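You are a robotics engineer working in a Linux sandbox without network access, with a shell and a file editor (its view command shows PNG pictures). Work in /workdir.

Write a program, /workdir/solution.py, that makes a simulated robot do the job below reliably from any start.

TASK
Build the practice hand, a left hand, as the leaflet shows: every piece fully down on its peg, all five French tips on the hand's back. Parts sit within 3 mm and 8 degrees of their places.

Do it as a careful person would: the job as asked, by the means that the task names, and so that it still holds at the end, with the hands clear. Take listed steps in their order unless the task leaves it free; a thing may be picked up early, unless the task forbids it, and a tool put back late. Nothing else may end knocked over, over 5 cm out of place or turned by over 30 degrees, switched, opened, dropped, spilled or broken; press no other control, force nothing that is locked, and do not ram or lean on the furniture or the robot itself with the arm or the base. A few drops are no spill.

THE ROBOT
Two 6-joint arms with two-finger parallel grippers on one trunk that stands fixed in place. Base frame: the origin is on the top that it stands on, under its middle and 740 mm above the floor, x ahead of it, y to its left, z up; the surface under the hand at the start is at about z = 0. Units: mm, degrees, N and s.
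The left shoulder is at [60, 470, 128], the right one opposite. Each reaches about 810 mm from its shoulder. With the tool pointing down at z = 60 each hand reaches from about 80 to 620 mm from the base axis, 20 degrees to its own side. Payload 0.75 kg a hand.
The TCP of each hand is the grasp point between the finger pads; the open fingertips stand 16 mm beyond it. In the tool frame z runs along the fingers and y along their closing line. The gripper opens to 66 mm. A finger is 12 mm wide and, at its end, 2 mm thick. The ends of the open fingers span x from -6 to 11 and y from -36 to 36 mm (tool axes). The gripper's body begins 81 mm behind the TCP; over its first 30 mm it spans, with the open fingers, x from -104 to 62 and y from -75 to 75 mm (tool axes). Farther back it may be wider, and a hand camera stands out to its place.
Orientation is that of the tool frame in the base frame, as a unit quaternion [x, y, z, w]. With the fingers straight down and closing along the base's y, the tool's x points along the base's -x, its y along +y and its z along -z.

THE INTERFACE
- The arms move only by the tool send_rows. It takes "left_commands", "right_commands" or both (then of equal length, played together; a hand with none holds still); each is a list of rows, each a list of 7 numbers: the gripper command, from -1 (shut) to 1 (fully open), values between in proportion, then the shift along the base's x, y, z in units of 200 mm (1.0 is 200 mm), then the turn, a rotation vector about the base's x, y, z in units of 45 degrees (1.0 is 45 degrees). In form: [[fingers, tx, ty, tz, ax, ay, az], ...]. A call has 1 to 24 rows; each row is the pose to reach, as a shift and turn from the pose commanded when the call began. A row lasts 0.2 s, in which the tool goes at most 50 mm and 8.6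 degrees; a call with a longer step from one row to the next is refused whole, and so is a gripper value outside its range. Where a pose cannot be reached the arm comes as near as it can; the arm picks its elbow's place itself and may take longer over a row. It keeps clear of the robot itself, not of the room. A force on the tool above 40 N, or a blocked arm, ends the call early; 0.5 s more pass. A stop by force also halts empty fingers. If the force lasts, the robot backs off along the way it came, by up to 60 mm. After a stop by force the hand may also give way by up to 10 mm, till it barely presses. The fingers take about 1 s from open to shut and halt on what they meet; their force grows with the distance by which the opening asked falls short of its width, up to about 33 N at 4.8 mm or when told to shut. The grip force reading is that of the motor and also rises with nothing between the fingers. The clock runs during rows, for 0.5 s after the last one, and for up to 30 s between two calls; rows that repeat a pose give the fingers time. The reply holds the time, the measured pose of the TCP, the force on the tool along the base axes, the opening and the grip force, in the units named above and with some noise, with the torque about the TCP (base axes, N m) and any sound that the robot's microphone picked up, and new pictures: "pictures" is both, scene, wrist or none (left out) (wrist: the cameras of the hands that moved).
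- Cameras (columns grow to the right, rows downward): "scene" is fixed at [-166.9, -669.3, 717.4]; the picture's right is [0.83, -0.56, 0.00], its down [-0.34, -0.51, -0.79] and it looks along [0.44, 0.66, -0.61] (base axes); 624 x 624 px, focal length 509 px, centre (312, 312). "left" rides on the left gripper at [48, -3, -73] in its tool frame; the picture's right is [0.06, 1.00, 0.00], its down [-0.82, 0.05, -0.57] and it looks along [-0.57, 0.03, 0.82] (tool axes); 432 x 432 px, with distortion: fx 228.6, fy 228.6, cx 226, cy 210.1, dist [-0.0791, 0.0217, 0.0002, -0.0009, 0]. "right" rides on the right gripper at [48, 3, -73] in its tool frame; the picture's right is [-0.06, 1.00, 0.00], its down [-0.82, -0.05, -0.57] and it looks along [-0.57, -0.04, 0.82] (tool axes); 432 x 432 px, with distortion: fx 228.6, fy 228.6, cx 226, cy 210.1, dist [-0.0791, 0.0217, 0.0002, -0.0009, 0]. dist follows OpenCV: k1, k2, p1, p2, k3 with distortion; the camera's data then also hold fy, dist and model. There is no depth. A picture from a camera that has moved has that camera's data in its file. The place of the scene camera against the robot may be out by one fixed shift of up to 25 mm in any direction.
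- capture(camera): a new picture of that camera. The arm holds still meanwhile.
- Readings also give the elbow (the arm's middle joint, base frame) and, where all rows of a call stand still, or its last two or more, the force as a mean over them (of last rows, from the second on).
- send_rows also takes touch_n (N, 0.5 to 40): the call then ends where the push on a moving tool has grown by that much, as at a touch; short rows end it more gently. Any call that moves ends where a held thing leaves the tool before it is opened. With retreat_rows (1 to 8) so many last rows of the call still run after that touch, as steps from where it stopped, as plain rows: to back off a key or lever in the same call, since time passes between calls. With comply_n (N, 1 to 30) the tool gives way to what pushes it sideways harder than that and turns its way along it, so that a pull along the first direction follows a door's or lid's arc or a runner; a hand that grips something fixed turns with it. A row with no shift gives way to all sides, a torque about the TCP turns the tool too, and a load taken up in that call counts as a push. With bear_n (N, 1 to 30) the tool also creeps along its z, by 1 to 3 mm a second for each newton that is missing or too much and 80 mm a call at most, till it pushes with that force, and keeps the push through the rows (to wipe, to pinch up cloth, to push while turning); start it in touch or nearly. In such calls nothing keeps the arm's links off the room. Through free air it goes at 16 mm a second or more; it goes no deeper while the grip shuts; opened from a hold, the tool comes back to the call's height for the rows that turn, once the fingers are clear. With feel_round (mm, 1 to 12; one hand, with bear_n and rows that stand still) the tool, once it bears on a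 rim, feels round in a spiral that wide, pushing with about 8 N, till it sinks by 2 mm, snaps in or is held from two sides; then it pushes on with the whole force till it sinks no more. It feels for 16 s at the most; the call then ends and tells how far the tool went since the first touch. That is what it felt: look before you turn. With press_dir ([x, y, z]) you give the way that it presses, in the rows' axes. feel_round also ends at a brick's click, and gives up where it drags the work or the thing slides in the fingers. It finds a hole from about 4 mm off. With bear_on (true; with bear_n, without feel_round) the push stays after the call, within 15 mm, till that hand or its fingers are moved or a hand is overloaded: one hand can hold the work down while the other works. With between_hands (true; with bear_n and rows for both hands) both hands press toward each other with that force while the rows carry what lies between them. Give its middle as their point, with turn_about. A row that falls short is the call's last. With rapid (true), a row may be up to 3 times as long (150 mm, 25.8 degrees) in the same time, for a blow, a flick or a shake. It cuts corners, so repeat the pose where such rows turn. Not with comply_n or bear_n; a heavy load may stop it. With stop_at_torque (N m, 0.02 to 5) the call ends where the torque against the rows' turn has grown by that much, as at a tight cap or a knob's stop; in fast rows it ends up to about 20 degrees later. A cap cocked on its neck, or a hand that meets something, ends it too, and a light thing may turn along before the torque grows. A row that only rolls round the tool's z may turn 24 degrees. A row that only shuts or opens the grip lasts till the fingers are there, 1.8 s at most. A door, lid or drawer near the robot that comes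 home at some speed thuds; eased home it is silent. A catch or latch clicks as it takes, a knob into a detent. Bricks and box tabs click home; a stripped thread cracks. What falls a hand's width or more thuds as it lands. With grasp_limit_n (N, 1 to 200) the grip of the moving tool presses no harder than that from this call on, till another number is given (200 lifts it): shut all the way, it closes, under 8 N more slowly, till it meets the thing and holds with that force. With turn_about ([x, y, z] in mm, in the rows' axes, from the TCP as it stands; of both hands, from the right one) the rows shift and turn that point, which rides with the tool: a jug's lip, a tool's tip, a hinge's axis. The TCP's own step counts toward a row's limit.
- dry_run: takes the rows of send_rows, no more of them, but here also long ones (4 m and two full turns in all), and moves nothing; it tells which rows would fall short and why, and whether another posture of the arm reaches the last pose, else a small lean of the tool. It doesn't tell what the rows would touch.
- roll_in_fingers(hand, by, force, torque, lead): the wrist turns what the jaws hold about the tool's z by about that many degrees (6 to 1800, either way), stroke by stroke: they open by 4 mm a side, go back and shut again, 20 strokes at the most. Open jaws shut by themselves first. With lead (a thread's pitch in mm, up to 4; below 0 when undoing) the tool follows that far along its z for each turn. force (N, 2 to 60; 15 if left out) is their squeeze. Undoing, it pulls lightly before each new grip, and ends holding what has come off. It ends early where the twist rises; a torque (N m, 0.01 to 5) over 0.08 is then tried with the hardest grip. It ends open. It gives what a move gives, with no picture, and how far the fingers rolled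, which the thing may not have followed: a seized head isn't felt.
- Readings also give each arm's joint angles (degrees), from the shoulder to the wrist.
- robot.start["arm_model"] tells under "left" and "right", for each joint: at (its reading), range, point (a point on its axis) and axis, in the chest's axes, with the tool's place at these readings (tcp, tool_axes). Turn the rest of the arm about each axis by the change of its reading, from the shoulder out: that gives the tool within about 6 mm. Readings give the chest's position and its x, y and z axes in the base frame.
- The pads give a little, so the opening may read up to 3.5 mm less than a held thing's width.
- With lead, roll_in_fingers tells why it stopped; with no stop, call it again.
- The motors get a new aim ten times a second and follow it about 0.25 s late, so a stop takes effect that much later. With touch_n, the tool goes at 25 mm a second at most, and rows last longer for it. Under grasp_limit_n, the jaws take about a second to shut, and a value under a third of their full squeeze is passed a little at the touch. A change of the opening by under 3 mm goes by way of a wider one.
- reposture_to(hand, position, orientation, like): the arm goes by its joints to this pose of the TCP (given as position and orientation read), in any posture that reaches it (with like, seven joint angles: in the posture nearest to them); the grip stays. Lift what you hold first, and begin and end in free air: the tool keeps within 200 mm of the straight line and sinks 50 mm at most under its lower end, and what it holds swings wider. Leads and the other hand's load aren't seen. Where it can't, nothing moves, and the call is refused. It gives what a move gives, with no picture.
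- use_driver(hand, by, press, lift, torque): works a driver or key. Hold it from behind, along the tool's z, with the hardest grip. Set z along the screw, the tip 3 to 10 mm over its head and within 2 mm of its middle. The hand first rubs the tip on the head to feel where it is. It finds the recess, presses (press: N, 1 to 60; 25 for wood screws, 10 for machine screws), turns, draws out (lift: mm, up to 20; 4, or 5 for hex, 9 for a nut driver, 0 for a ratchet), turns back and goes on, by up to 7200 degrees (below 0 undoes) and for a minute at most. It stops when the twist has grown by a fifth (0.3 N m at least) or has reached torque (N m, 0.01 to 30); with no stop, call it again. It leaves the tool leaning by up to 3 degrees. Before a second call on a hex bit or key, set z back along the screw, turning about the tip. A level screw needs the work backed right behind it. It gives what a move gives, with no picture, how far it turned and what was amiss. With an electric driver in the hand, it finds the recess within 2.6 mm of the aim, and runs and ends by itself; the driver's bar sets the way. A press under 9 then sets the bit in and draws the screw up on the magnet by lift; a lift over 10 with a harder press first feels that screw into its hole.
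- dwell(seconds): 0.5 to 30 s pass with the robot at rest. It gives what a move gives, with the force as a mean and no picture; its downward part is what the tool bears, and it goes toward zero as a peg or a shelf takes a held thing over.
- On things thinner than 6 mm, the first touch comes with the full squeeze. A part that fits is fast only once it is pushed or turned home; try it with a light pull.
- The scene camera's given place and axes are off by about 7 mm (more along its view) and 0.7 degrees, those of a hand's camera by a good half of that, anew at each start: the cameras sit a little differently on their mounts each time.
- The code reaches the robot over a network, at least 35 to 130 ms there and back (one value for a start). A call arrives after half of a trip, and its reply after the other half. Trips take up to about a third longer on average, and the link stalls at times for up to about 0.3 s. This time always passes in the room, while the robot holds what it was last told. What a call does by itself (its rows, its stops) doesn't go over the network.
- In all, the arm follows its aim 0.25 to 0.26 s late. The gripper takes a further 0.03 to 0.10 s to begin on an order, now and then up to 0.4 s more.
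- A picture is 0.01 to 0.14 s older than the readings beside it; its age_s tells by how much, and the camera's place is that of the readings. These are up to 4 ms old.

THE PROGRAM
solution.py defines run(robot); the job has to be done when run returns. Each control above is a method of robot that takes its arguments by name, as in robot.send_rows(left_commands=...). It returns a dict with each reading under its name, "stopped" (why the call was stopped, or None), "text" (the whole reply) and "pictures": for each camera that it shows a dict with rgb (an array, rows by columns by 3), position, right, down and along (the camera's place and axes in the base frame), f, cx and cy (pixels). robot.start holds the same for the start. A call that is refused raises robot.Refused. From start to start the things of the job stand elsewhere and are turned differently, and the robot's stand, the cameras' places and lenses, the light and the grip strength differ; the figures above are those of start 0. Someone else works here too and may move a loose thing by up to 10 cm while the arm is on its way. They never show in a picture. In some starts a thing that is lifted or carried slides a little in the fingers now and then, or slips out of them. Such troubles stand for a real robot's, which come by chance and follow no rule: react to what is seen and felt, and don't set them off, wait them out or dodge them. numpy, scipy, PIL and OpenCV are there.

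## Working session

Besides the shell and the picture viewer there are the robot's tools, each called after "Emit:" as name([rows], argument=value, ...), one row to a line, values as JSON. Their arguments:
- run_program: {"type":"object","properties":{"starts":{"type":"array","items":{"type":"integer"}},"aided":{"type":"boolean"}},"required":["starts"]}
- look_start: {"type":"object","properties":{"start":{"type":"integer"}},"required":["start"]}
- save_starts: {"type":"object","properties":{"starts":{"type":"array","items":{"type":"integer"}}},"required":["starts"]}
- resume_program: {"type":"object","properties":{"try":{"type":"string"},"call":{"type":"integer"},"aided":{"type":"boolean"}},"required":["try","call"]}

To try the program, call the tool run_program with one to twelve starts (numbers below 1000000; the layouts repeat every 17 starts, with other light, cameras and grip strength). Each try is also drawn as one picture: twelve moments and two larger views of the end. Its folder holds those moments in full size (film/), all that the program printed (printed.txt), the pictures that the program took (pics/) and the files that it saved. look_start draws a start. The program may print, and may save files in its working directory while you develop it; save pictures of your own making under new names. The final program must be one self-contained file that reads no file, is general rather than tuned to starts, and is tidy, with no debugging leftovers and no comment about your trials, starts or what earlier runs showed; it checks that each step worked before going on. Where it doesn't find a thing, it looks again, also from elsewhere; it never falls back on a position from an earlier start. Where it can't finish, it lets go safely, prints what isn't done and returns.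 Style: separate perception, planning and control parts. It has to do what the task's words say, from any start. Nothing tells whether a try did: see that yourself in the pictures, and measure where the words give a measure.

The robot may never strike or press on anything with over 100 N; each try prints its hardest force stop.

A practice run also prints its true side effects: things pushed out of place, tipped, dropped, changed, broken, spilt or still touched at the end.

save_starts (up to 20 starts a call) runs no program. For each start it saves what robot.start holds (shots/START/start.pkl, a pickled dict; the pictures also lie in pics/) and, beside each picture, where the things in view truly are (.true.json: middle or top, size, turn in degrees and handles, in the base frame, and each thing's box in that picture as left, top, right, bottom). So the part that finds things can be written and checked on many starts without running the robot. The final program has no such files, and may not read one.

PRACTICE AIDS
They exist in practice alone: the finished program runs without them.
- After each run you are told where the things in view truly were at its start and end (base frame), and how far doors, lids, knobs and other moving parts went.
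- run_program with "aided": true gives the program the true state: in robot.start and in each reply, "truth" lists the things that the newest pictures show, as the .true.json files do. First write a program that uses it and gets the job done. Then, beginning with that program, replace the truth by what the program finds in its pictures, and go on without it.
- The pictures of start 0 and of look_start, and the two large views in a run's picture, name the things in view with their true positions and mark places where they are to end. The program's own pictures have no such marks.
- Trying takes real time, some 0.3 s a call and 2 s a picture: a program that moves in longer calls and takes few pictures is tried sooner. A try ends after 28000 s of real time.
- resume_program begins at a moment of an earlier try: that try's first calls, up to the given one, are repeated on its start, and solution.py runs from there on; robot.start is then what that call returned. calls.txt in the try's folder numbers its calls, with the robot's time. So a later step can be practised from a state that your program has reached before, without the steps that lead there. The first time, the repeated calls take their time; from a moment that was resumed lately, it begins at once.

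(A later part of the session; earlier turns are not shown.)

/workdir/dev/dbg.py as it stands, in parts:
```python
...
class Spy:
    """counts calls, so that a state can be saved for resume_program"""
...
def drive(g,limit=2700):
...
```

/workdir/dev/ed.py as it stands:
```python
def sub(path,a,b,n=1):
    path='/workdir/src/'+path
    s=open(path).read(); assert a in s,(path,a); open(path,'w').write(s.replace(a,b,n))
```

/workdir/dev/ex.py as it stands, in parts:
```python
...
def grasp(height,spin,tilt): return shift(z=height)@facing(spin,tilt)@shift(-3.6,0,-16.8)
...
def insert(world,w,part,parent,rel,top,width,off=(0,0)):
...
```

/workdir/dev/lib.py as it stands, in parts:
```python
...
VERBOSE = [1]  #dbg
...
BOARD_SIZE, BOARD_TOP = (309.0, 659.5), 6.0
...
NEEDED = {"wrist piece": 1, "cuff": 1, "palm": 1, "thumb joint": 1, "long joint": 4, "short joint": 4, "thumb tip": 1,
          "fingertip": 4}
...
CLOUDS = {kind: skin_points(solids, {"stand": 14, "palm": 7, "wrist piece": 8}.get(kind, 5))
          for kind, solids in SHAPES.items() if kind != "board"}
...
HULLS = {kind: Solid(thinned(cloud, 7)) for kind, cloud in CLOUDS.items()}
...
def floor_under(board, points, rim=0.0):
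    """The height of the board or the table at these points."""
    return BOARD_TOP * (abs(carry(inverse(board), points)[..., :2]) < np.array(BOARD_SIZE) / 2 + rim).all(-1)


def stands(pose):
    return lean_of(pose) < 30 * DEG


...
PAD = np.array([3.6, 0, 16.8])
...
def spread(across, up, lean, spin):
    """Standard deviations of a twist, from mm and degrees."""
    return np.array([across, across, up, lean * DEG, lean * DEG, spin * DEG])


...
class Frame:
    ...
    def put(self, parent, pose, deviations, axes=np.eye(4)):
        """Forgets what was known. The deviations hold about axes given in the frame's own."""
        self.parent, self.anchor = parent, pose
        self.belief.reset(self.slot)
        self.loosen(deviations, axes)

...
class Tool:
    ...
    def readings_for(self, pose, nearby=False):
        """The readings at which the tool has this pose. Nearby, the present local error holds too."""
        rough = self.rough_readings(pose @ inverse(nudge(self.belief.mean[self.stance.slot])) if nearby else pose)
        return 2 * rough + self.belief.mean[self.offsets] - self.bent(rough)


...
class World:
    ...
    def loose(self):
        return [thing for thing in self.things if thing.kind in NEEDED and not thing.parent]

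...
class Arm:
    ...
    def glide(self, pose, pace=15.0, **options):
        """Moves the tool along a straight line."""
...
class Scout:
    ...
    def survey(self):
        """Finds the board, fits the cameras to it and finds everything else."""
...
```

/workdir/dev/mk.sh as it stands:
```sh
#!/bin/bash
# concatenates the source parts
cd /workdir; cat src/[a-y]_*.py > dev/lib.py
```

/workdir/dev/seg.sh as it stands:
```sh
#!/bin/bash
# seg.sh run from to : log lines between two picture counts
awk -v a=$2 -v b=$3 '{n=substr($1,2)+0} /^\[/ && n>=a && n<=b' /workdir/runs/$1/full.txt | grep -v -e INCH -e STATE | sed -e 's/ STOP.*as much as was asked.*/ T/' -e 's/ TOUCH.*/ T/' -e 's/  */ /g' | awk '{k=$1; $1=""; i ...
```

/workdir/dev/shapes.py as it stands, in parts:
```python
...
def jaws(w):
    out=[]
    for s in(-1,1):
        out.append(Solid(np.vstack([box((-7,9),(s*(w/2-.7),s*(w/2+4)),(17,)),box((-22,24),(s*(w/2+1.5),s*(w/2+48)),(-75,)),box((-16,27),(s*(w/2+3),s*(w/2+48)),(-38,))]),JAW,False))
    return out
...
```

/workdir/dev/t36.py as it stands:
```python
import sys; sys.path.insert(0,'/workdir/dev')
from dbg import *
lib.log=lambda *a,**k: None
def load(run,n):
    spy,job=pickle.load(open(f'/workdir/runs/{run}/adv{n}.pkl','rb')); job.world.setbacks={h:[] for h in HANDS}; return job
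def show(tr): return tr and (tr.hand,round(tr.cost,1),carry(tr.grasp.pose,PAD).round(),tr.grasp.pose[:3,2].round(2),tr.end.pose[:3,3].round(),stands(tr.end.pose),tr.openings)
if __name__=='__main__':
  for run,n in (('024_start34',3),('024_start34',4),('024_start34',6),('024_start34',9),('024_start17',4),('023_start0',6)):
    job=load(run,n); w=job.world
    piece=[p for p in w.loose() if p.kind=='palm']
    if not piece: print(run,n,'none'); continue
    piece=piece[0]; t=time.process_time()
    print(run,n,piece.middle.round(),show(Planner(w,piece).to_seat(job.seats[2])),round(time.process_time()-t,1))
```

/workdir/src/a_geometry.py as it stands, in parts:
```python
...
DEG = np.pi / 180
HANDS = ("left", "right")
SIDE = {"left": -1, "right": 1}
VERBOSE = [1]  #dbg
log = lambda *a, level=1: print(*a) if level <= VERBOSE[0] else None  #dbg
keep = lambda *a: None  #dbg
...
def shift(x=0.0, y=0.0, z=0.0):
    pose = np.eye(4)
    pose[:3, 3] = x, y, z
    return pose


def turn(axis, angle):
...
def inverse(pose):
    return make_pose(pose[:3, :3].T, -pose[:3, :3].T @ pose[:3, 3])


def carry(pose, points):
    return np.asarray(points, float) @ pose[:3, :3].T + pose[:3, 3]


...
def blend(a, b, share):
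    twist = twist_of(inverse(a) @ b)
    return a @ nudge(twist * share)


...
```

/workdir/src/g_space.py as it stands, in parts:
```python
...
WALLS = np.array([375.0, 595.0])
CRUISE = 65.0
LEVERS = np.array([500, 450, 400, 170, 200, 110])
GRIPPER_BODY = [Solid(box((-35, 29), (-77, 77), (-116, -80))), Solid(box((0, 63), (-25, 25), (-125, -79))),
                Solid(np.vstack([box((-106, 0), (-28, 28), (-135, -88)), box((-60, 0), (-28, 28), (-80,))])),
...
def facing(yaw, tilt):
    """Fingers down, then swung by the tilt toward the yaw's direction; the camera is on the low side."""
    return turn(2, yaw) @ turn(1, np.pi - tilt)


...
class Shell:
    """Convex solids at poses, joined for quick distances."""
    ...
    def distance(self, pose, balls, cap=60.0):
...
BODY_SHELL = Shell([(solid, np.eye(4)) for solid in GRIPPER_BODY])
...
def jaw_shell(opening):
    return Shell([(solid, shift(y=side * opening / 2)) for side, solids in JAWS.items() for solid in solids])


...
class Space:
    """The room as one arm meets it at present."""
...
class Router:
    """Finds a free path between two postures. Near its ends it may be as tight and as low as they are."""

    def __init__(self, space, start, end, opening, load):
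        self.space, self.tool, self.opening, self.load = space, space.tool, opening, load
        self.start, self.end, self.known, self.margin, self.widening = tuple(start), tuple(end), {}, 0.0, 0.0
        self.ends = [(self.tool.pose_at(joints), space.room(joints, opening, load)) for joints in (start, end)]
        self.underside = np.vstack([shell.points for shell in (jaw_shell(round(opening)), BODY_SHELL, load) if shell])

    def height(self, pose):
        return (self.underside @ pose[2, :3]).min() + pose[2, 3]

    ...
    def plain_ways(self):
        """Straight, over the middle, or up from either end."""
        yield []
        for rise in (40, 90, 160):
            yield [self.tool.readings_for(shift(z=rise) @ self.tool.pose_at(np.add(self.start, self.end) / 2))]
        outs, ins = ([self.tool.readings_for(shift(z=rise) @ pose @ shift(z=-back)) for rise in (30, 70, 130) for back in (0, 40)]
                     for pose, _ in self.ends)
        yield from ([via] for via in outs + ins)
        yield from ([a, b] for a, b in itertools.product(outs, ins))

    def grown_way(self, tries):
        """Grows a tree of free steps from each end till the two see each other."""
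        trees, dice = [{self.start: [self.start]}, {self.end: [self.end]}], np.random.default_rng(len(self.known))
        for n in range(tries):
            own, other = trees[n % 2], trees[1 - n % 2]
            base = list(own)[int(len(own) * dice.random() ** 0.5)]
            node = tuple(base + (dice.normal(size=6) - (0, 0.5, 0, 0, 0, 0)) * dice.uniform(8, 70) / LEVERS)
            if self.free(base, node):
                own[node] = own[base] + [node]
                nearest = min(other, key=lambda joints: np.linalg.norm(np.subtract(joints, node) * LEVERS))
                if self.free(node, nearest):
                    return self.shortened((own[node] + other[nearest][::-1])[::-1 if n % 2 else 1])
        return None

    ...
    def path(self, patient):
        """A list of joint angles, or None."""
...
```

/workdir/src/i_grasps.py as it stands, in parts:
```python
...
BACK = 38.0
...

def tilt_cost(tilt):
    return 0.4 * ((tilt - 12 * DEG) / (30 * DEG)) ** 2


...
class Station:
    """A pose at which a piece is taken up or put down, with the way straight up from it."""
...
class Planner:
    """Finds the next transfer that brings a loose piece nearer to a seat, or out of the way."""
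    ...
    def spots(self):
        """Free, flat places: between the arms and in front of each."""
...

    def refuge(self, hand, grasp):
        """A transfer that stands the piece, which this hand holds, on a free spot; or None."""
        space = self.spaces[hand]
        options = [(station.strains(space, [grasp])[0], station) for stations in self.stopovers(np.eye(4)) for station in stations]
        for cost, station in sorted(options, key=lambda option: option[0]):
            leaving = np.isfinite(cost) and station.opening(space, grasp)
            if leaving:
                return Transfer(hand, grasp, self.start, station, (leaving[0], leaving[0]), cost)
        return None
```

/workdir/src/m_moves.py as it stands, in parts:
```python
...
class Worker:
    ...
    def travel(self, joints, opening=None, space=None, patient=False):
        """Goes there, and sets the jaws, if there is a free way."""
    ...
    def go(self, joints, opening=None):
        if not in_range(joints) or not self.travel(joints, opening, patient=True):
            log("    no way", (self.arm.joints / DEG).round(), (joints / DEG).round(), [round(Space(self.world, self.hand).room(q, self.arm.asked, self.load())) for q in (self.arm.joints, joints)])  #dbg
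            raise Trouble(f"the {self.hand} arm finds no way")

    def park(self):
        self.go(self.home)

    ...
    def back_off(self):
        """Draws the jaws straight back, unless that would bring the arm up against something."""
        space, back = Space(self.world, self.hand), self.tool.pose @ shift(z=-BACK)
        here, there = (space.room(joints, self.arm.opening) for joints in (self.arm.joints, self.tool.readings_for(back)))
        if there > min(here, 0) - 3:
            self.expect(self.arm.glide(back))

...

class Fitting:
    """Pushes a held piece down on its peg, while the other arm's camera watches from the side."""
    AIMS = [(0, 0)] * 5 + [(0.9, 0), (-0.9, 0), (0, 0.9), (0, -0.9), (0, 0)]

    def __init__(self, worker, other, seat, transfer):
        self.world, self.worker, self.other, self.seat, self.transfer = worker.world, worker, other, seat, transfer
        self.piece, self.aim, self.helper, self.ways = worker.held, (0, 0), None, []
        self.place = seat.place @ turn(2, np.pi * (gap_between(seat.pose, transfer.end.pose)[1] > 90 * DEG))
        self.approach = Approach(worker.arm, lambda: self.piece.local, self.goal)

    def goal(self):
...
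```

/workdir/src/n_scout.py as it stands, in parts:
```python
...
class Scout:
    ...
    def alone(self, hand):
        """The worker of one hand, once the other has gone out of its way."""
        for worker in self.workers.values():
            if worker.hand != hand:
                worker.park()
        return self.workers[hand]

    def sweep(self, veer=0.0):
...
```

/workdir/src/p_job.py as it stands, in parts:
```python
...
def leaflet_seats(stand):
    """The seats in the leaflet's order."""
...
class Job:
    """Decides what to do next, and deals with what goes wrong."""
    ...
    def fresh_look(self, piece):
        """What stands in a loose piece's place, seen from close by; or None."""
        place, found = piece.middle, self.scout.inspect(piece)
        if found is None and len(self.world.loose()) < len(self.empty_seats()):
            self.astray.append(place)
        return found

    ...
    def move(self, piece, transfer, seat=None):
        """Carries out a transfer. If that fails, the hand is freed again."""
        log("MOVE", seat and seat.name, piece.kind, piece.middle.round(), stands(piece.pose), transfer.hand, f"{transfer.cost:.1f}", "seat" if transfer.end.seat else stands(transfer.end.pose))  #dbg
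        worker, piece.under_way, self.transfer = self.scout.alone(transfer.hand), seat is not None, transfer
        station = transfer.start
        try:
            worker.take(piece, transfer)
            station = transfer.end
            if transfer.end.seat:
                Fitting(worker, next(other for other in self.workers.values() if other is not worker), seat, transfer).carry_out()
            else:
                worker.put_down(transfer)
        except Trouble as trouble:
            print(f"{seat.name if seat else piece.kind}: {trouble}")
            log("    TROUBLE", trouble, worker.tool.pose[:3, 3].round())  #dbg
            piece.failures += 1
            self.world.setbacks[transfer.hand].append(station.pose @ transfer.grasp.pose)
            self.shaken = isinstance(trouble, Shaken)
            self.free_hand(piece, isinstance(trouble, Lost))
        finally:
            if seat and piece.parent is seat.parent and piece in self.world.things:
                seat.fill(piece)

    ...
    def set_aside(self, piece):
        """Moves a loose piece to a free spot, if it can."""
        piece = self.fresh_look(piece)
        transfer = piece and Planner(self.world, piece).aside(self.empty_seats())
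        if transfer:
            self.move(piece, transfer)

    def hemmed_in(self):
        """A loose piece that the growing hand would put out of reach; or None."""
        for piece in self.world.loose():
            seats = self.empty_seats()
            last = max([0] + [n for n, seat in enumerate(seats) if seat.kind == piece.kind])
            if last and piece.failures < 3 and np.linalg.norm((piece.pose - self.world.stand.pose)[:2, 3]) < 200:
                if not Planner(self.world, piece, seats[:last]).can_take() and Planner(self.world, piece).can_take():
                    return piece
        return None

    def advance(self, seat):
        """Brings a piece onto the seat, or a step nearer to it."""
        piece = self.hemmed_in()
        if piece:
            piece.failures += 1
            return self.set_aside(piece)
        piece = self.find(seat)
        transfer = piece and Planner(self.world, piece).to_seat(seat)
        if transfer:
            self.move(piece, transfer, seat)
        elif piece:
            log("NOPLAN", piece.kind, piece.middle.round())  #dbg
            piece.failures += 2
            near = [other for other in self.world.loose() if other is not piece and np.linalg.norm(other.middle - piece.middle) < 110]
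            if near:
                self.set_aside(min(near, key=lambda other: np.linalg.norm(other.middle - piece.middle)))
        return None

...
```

View /workdir/runs/025_start12/film.png

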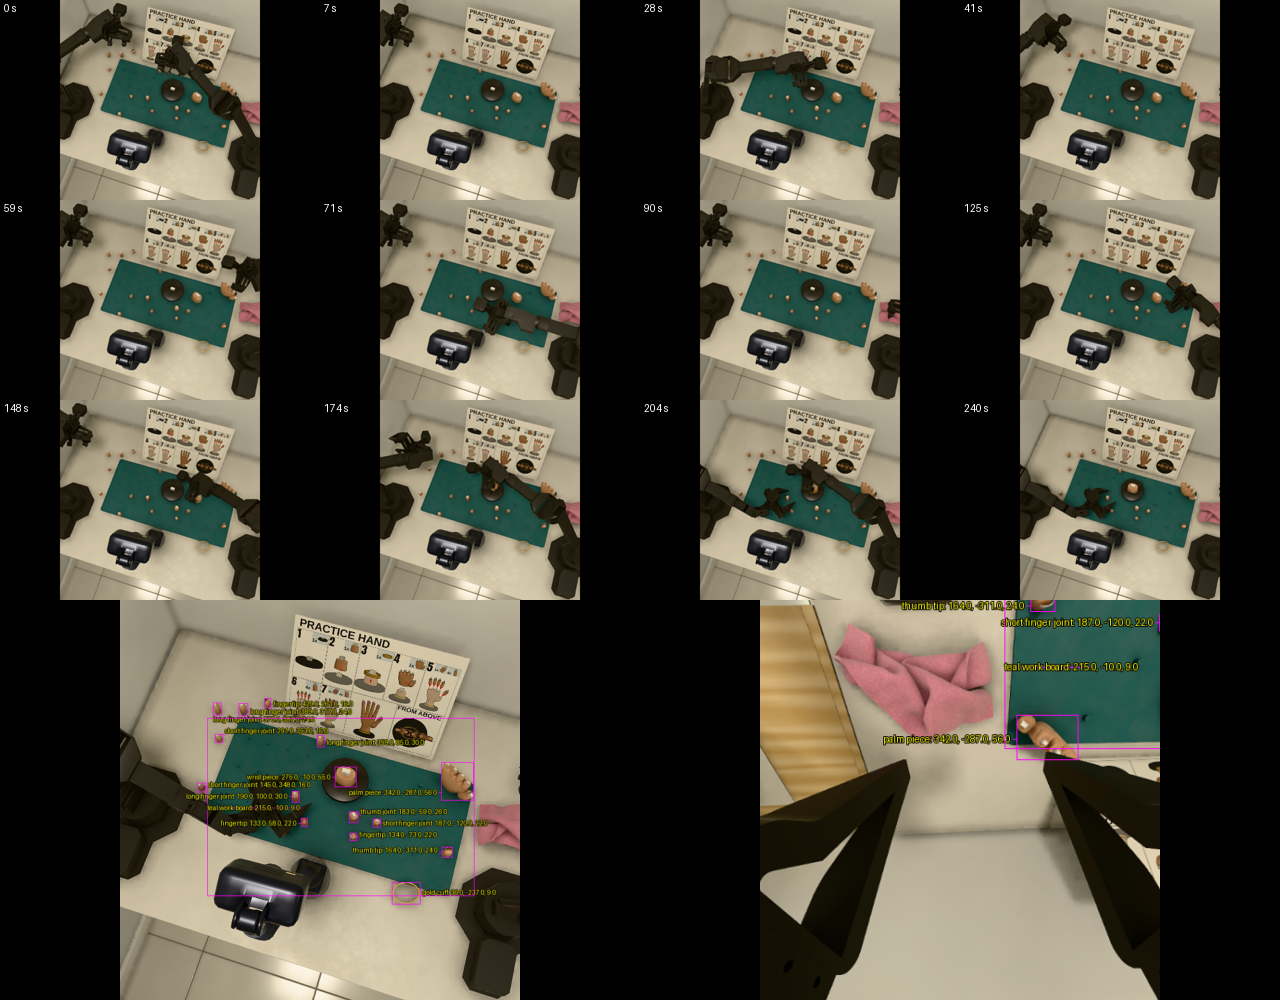

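```bash
cd /workdir && cat > /tmp/e.py <<'E'
import sys; sys.path.insert(0,'/workdir/dev')
from ed import sub
sub('n_scout.py','''        for worker in self.workers.values():
            if worker.hand != hand:
                worker.park()
        return self.workers[hand]
''','''        own, other = self.workers[hand], self.workers[OTHER[hand]]
        if not other.travel(other.home):
            own.travel(own.home)
            other.park()
        return own
''')
sub('a_geometry.py','''SIDE = {"left": -1, "right": 1}
''','''SIDE = {"left": -1, "right": 1}
OTHER = {"left": "right", "right": "left"}
''')
sub('p_job.py','next(other for other in self.workers.values() if other is not worker)','self.workers[OTHER[worker.hand]]')
sub('g_space.py','''        trees, dice = [{self.start: [self.start]}, {self.end: [self.end]}], np.random.default_rng(len(self.known))
''','''        trees, dice = [{self.start: [self.start]}, {self.end: [self.end]}], self.DICE
''')
sub('g_space.py','''    """Finds a free path between two postures. Near its ends it may be as tight and as low as they are."""
''','''    """Finds a free path between two postures. Near its ends it may be as tight and as low as they are."""
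    DICE = np.random.default_rng(0)
''')
sub('g_space.py','''        outs, ins = ([self.tool.readings_for(shift(z=rise) @ pose @ shift(z=-back)) for rise in (30, 70, 130) for back in (0, 40)]
                     for pose, _ in self.ends)
''','''        exits = (*itertools.product((30, 70, 130), (0, 40)), (10, 80), (80, 80))
        outs, ins = ([self.tool.readings_for(shift(z=rise) @ pose @ shift(z=-back)) for rise, back in exits] for pose, _ in self.ends)
''')
# shove
sub('i_grasps.py','''def tilt_cost(tilt):''','''class Push:
    """A pose of the shut jaws behind a piece, in its frame. It is planned for as a grasp is."""
    openings, width, load = [0], 0, None

    def __init__(self, pose, cost):
        self.pose, self.cost = pose, cost


def pushes_for(kind, pose, frame):
    """Pushes along the x axis of a frame that lies just over the floor, under the piece's middle."""
    cloud, pushes = carry(inverse(frame) @ pose, CLOUDS[kind]), []
    for share, yaw, tilt in itertools.product((0, -0.3, 0.3), np.arange(0, 360, 45) * DEG, np.array([-25, 0, 25]) * DEG):
        y = share * np.ptp(cloud[:, 1])
        tool = shift(cloud[abs(cloud[:, 1] - y) < 15, 0].min() - 18, y) @ facing(yaw, tilt) @ shift(*-PAD)
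        if min(shell.distance(tool, np.pad(cloud, ((0, 0), (0, 1)))) for shell in (jaw_shell(0), BODY_SHELL)) > 3:
            pushes.append(Push(inverse(pose) @ frame @ tool, 3 * abs(share) + abs(tilt)))
    return pushes


def tilt_cost(tilt):''')
sub('i_grasps.py','''    def refuge(self, hand, grasp):''','''    def shove(self):
        """A push along the floor, as nearly as may be toward a free spot; or None."""
        pose, middle, space = self.start.pose, self.piece.middle, self.spaces["right"]
        x, y, _ = min((spot - middle for spot in self.spots()), key=np.linalg.norm)
        hull = Shell([(HULLS[self.kind], pose)])
        for veer in np.array([0, 25, -25, 50, -50, 75, -75, 100, -100, 130, -130]) * DEG:
            frame = shift(*middle[:2], BOARD_TOP + 5) @ turn(2, np.arctan2(y, x) + veer)
            step, pushes = shift(*60 * frame[:3, 0]), pushes_for(self.kind, pose, frame)
            if pushes and hull.distance(step, space.balls) > min(3, hull.distance(np.eye(4), space.balls)):
                transfer = self.transfer(self.start, [Station(step @ pose)], pushes)
                if transfer:
                    return transfer
        return None

    def refuge(self, hand, grasp):''')
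sub('m_moves.py','''

class Fitting:''','''
    def shove(self, transfer):
        """Pushes a piece along the floor with shut jaws."""
        start, end = (station.pose @ transfer.grasp.pose for station in (transfer.start, transfer.end))
        self.go(self.tool.readings_for(start @ shift(z=-BACK)), 0)
        if not self.arm.glide(start, pace=6, touch_n=17):
            self.arm.glide(end, pace=6, touch_n=17)
            self.arm.glide(blend(self.tool.pose, start, 0.15))
        self.back_off()


class Fitting:''')
sub('p_job.py','''    def hemmed_in(self):''','''    def shove(self, piece):
        """Pushes a piece toward the open table, if it can, and notes where to look for it."""
        transfer = Planner(self.world, piece).shove()
        if transfer:
            log("SHOVE", piece.kind, piece.middle.round(), transfer.hand, (transfer.end.pose - piece.pose)[:2, 3].round(), f"{transfer.cost:.1f}")  #dbg
            self.world.setbacks[transfer.hand].append(piece.pose @ transfer.grasp.pose)
            self.scout.alone(transfer.hand).shove(transfer)
            piece.put(None, blend(piece.pose, transfer.end.pose, 0.7), np.zeros(6))
            self.astray.append(piece.middle)

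    def hemmed_in(self):''')
sub('p_job.py','''            if near:
                self.set_aside(min(near, key=lambda other: np.linalg.norm(other.middle - piece.middle)))
''','''            if near and piece.failures < 5:
                self.set_aside(min(near, key=lambda other: np.linalg.norm(other.middle - piece.middle)))
            else:
                self.shove(piece)
''')
E
python /tmp/e.py; bash dev/mk.sh; cat > /tmp/a.py <<'E'
import sys; sys.path.insert(0,'/workdir/dev')
from t36 import *
for run,n,kinds in (('024_start34',9,['palm']),('023_start0',6,['palm']),('024_start34',3,list(NEEDED))):
  job=load(run,n); w=job.world
  for piece in [p for p in w.loose() if p.kind in kinds][:7]:
    t=time.process_time(); tr=Planner(w,piece).shove()
    print(piece.kind,piece.middle.round(),tr and (tr.hand,round(tr.cost,1),(tr.end.pose-piece.pose)[:2,3].round(),carry(piece.pose@tr.grasp.pose,PAD).round(),(piece.pose@tr.grasp.pose)[:3,2].round(2)),round(time.process_time()-t,1))
spy,job=pickle.load(open('/workdir/runs/025_start12/adv2.pkl','rb')); w=job.world; L=job.workers['left']
print(Router(Space(w,'left'),L.arm.joints,L.home,66,None).path(False))
E
OMP_NUM_THREADS=1 python /tmp/a.py | sed 's/np.float64//g;s/array//g'
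```

```text
palm [ 212. -347.   15.] ('right', (5.0), ([40., 45.]), ([ 144., -378.,   11.]), ([-0.28, -0.32, -0.91])) 1.0
palm [ 487. -347.   14.] ('right', (7.1), ([-57.,  20.]), ([ 556., -371.,   11.]), ([ 0.4 , -0.14, -0.91])) 0.3
palm [ 438. -289.   13.] ('right', (4.5), ([-59.,   9.]), ([ 507., -299.,   11.]), ([-0., -0., -1.])) 0.4
long joint [301. 340.  10.] ('left', (4.1), ([-18., -57.]), ([314., 382.,  11.]), ([-0.4 ,  0.12, -0.91])) 1.0
thumb joint [179.  20.  23.] ('right', (3.8), ([-1., 60.]), ([179.,  -9.,  11.]), ([-0.,  0., -1.])) 0.9
thumb tip [ 135. -287.   21.] ('right', (4.2), ([54., 25.]), ([ 109., -299.,   11.]), ([ 0.,  0., -1.])) 0.8
long joint [135. 217.  27.] ('left', (4.5), ([59., -8.]), ([108., 221.,  11.]), ([ 0.06,  0.42, -0.91])) 0.3
long joint [280. 123.  26.] ('left', (3.8), ([-19.,  57.]), ([289.,  98.,  11.]), ([-0., -0., -1.])) 0.3
long joint [206. 374.  20.] ('left', (4.6), ([ 17., -58.]), ([198., 399.,  11.]), ([-0.41, -0.12, -0.91])) 0.3
None
```

```bash
cd /workdir && python - <<'E'
import sys; sys.path.insert(0,'/workdir/dev')
from ed import sub
sub('p_job.py','''            piece.put(None, blend(piece.pose, transfer.end.pose, 0.7), np.zeros(6))
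            self.astray.append(piece.middle)
''','''            piece.put(None, blend(piece.pose, transfer.end.pose, 0.7), spread(5, 0, 0, 10))
''')
sub('p_job.py','''"""Pushes a piece toward the open table, if it can, and notes where to look for it."""''','''"""Pushes a piece toward the open table, if it can."""''')
E
bash dev/mk.sh; cat > solution.py <<'E'
import sys; sys.path.insert(0,'/workdir/dev')
from dbg import *
drive(globals(),430)
plain=run
def run(robot):
    if robot.start['right_joint angles'][0]>30: return plain(robot)
    lib.VERBOSE[0]=0
    job=Job(Spy(robot)); job.scout.survey(); job.seats=leaflet_seats(job.world.stand)
    for kind in ('palm','palm','long joint','long joint','palm'):
        piece=min((p for p in job.world.loose() if p.kind==kind),key=lambda p:stands(p.pose))
        piece=job.fresh_look(piece) or min((p for p in job.world.loose() if p.kind==kind),key=lambda p:stands(p.pose))
        try: job.shove(piece)
        except Trouble as t: print(t)
E
```

```text
(no output)
```

Emit:
run_program(starts=[12,34], aided=true)

```text
start 12: the program ran to its end; ended at 513 s after 270 calls; force stops 0; side effects: none; picture: runs/026_start12/film.png
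truly, at the start (base frame, mm): wrist piece middle [269.0, -142.0, 37.0], turned -113.0 degrees; gold cuff middle [36.0, -237.0, 9.0], turned -69.0 degrees; palm piece middle [342.0, -287.0, 56.0], turned -123.0 degrees; long finger joint middle [389.0, 317.0, 24.0], turned 164.0 degrees; short finger joint middle [145.0, 348.0, 16.0], turned -12.0 degrees; fingertip middle [133.0, 58.0, 22.0], turned -180.0 degrees; long finger joint middle [190.0, 100.0, 30.0], turned -161.0 degrees; short finger joint middle [187.0, -120.0, 22.0], turned 75.0 degrees; fingertip middle [429.0, 261.0, 16.0], turned 160.0 degrees; long finger joint middle [359.0, 85.0, 30.0], turned 0.0 degrees; short finger joint middle [291.0, 353.0, 16.0], turned 130.0 degrees; fingertip middle [134.0, -73.0, 22.0], turned -128.0 degrees; long finger joint middle [370.0, 387.0, 24.0], turned -165.0 degrees; short finger joint middle [69.0, 212.0, 22.0], turned -57.0 degrees; fingertip middle [176.0, 186.0, 22.0], turned 34.0 degrees; thumb joint middle [183.0, -59.0, 26.0], turned -140.0 degrees
truly, at the end (base frame, mm): wrist piece middle [275.0, -10.0, 55.0], turned -90.0 degrees; gold cuff middle [276.0, -8.0, 30.0], turned -91.0 degrees; palm piece middle [275.0, -19.0, 118.0], turned -90.0 degrees; long finger joint middle [389.0, 317.0, 24.0], turned 164.0 degrees; short finger joint middle [145.0, 348.0, 16.0], turned -12.0 degrees; fingertip middle [133.0, 58.0, 22.0], turned -180.0 degrees; long finger joint middle [190.0, 100.0, 30.0], turned -161.0 degrees; short finger joint middle [187.0, -120.0, 22.0], turned 75.0 degrees; fingertip middle [429.0, 261.0, 16.0], turned 160.0 degrees; long finger joint middle [359.0, 85.0, 30.0], turned 0.0 degrees; short finger joint middle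 [291.0, 353.0, 16.0], turned 130.0 degrees; fingertip middle [134.0, -73.0, 22.0], turned -128.0 degrees; long finger joint middle [370.0, 387.0, 24.0], turned -165.0 degrees; short finger joint middle [69.0, 212.0, 22.0], turned -57.0 degrees; fingertip middle [176.0, 186.0, 22.0], turned 34.0 degrees; thumb joint middle [275.0, -73.0, 130.0], turned 88.0 degrees
cuff: the cuff is no longer there
ended by OutOfTime
Not done: the little finger's long joint is not on; the ring finger's long joint is not on; the middle finger's long joint is not on; the index finger's long joint is not on; the little finger's short joint is not on; the ring finger's short joint is not on; the middle finger's short joint is not on; the index finger's short joint is not on; the thumb tip is not on; the little fingertip is not on; the ring fingertip is not on; the middle fingertip is not on; the index fingertip is not on
cpu 77

start 34: the program ran to its end; ended at 288 s after 106 calls; force stops 0; side effects: none; picture: runs/026_start34/film.png
truly, at the start (base frame, mm): wrist piece middle [278.0, -154.0, 37.0], turned 104.0 degrees; gold cuff middle [110.0, -168.0, 12.0], turned 102.0 degrees; palm piece middle [438.0, -290.0, 14.0], turned -91.0 degrees; long finger joint middle [133.0, 217.0, 30.0], turned -114.0 degrees; short finger joint middle [103.0, 144.0, 22.0], turned -138.0 degrees; fingertip middle [129.0, 0.0, 22.0], turned -22.0 degrees; long finger joint middle [277.0, 123.0, 30.0], turned 0.0 degrees; short finger joint middle [77.0, 274.0, 22.0], turned -171.0 degrees; fingertip middle [136.0, -73.0, 22.0], turned -47.0 degrees; long finger joint middle [204.0, 371.0, 24.0], turned -155.0 degrees; short finger joint middle [64.0, 118.0, 22.0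], turned 24.0 degrees; fingertip middle [251.0, 392.0, 16.0], turned 44.0 degrees; long finger joint middle [298.0, 344.0, 9.0], turned -1.0 degrees; short finger joint middle [36.0, 170.0, 16.0], turned -162.0 degrees; fingertip middle [188.0, -46.0, 22.0], turned 23.0 degrees; thumb joint middle [176.0, 21.0, 26.0], turned -127.0 degrees
truly, at the end (base frame, mm): wrist piece middle [278.0, -154.0, 37.0], turned 104.0 degrees; gold cuff middle [110.0, -169.0, 12.0], turned 102.0 degrees; palm piece middle [419.0, -287.0, 14.0], turned -112.0 degrees; long finger joint middle [133.0, 217.0, 30.0], turned -114.0 degrees; short finger joint middle [103.0, 144.0, 22.0], turned -138.0 degrees; fingertip middle [129.0, 0.0, 22.0], turned -22.0 degrees; long finger joint middle [277.0, 123.0, 30.0], turned 0.0 degrees; short finger joint middle [77.0, 274.0, 22.0], turned -171.0 degrees; fingertip middle [136.0, -73.0, 22.0], turned -47.0 degrees; long finger joint middle [204.0, 371.0, 24.0], turned -155.0 degrees; short finger joint middle [64.0, 118.0, 22.0], turned 24.0 degrees; fingertip middle [251.0, 392.0, 16.0], turned 44.0 degrees; long finger joint middle [294.0, 345.0, 9.0], turned 13.0 degrees; short finger joint middle [36.0, 170.0, 16.0], turned -162.0 degrees; fingertip middle [188.0, -46.0, 22.0], turned 23.0 degrees; thumb joint middle [176.0, 21.0, 26.0], turned -127.0 degrees
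```

```bash
cd /workdir; grep -e SHOVE -e TOUCH -e STOP runs/026_start34/full.txt | cut -c1-170; dev/seg.sh 026_start12 12 18 260
```

```text
[1] SHOVE palm [ 438. -289.   14.] right [-59.   8.] 4.5
[1]     TOUCH stopped in row 9 (right hand): the force on the tool changed by as much as was asked; the commanded pose now lies on the row's line, as far along as the too
[2] SHOVE palm [ 420. -286.   14.] right [-60.   5.] 5.1
[2]     TOUCH stopped in row 9 (right hand): the force on the tool changed by as much as was asked; the commanded pose now lies on the row's line, as far along as the too
[3] SHOVE long joint [301. 340.   9.] left [-18. -57.] 4.1
[3]     TOUCH stopped in row 10 (left hand): the force on the tool changed by as much as was asked; the commanded pose now lies on the row's line, as far along as the too
[4] SHOVE long joint [301. 342.  10.] left [-16. -58.] 4.2
[4]     TOUCH stopped in row 9 (left hand): the force on the tool changed by as much as was asked; the commanded pose now lies on the row's line, as far along as the tool
[5] SHOVE palm [ 420. -283.   14.] right [-60.   4.] 5.3
[5]     TOUCH stopped in row 10 (right hand): the force on the tool changed by as much as was asked; the commanded pose now lies on the row's line, as far along as the to

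[12] seen 0.87 0.64 | seen 0.3 -0.1 -0.6 0.1 0.0 -0.2 0.68 | left 0.3 -0.1 -0.6 0.1 0.0 -0.2 0.81 -0.2 |
[13] seen 0.85 0.65 | seen 0.2 -0.1 -0.6 0.0 0.0 -0.3 0.66 | cuff None 108 1747 0.88 |
[14] MOVE cuff cuff [ 39. -236. 8.] True right 1.0 seat |
[15] seen 0.03 | TROUBLE the cuff is no longer there [ 29. -227. 62.] | cuff None 100 978 0.85 |
[16] cuff None 100 2106 0.88 |
[17] MOVE cuff cuff [ 5. -191. 5.] True right 0.8 seat |
[18] seen 0.68 | 1.90 -0.87 23.5 | -2.67 0.25 9.8 | 0.33 0.21 3.5 |
```

```bash
cd /workdir && python - <<'E'
import sys; sys.path.insert(0,'/workdir/dev')
from ed import sub
sub('g_space.py','''    DICE = np.random.default_rng(0)
''','')
sub('g_space.py','''        trees, dice = [{self.start: [self.start]}, {self.end: [self.end]}], self.DICE
''','''        trees = [{self.start: [self.start]}, {self.end: [self.end]}]
''')
sub('g_space.py','dice.random()','DICE.random()')
sub('g_space.py','dice.normal(size=6)','DICE.normal(size=6)')
sub('g_space.py','dice.uniform(8, 70)','DICE.uniform(8, 70)')
sub('g_space.py','''CRUISE = 65.0
''','''CRUISE = 65.0
DICE = np.random.default_rng(0)
''')
sub('i_grasps.py','''        """A push along the floor, as nearly as may be toward a free spot; or None."""''','''        """A push along the floor, roughly toward a free spot and not against the board's edge; or None."""''')
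sub('i_grasps.py','''        hull = Shell([(HULLS[self.kind], pose)])
        for veer in np.array([0, 25, -25, 50, -50, 75, -75, 100, -100, 130, -130]) * DEG:
''','''        hull, cloud = Shell([(HULLS[self.kind], pose)]), carry(pose, CLOUDS[self.kind])
        for veer in DICE.normal(size=40) * np.linspace(30, 130, 40) * DEG:
''')
sub('i_grasps.py','''            step, pushes = shift(*60 * frame[:3, 0]), pushes_for(self.kind, pose, frame)
            if pushes and hull.distance(step, space.balls) > min(3, hull.distance(np.eye(4), space.balls)):
                transfer = self.transfer(self.start, [Station(step @ pose)], pushes)
                if transfer:
                    return transfer
''','''            step, slide = shift(*60 * frame[:3, 0]), shift(*42 * frame[:3, 0])
            before, after = (np.sum(floor_under(space.board, points) > points[:, 2] + 1) for points in (cloud, carry(slide, cloud)))
            if after <= before and hull.distance(slide, space.balls) > min(3, hull.distance(np.eye(4), space.balls)):
                pushes = pushes_for(self.kind, pose, frame)
                transfer = pushes and self.transfer(self.start, [Station(step @ pose)], pushes)
                if transfer:
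                    return transfer
''')
sub('p_job.py','''            self.world.setbacks[transfer.hand].append(piece.pose @ transfer.grasp.pose)
            self.scout.alone(transfer.hand).shove''','''            self.scout.alone(transfer.hand).shove''')
E
bash dev/mk.sh; cat > /tmp/a.py <<'E'
import sys; sys.path.insert(0,'/workdir/dev')
from t36 import *
for run,n,kinds in (('024_start34',9,['palm']),('023_start0',6,['palm']),('024_start34',3,['palm'])):
  job=load(run,n); w=job.world
  for piece in [p for p in w.loose() if p.kind in kinds]*3:
    t=time.process_time(); tr=Planner(w,piece).shove()
    print(piece.kind,piece.middle.round(),tr and (tr.hand,round(tr.cost,1),(tr.end.pose-piece.pose)[:2,3].round()),round(time.process_time()-t,1))
E
OMP_NUM_THREADS=1 python /tmp/a.py | sed 's/np.float64//g;s/array//g'; cat > solution.py <<'E'
import sys; sys.path.insert(0,'/workdir/dev')
from dbg import *
drive(globals(),2900)
E
```

```text
palm [ 212. -347.   15.] ('right', (4.6), ([-59.,  -8.])) 0.3
palm [ 212. -347.   15.] ('right', (4.7), ([-55., -25.])) 0.3
palm [ 212. -347.   15.] ('right', (4.6), ([-55., -25.])) 0.3
palm [ 487. -347.   14.] ('right', (8.3), ([-60.,  -5.])) 0.2
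palm [ 487. -347.   14.] ('right', (7.8), ([-60.,   4.])) 0.2
palm [ 487. -347.   14.] ('right', (5.5), ([-47.,  38.])) 0.2
palm [ 438. -289.   13.] ('right', (5.5), ([ 25., -55.])) 0.2
palm [ 438. -289.   13.] ('right', (4.8), ([ 38., -46.])) 0.4
palm [ 438. -289.   13.] ('right', (4.6), ([47., 37.])) 0.5
```

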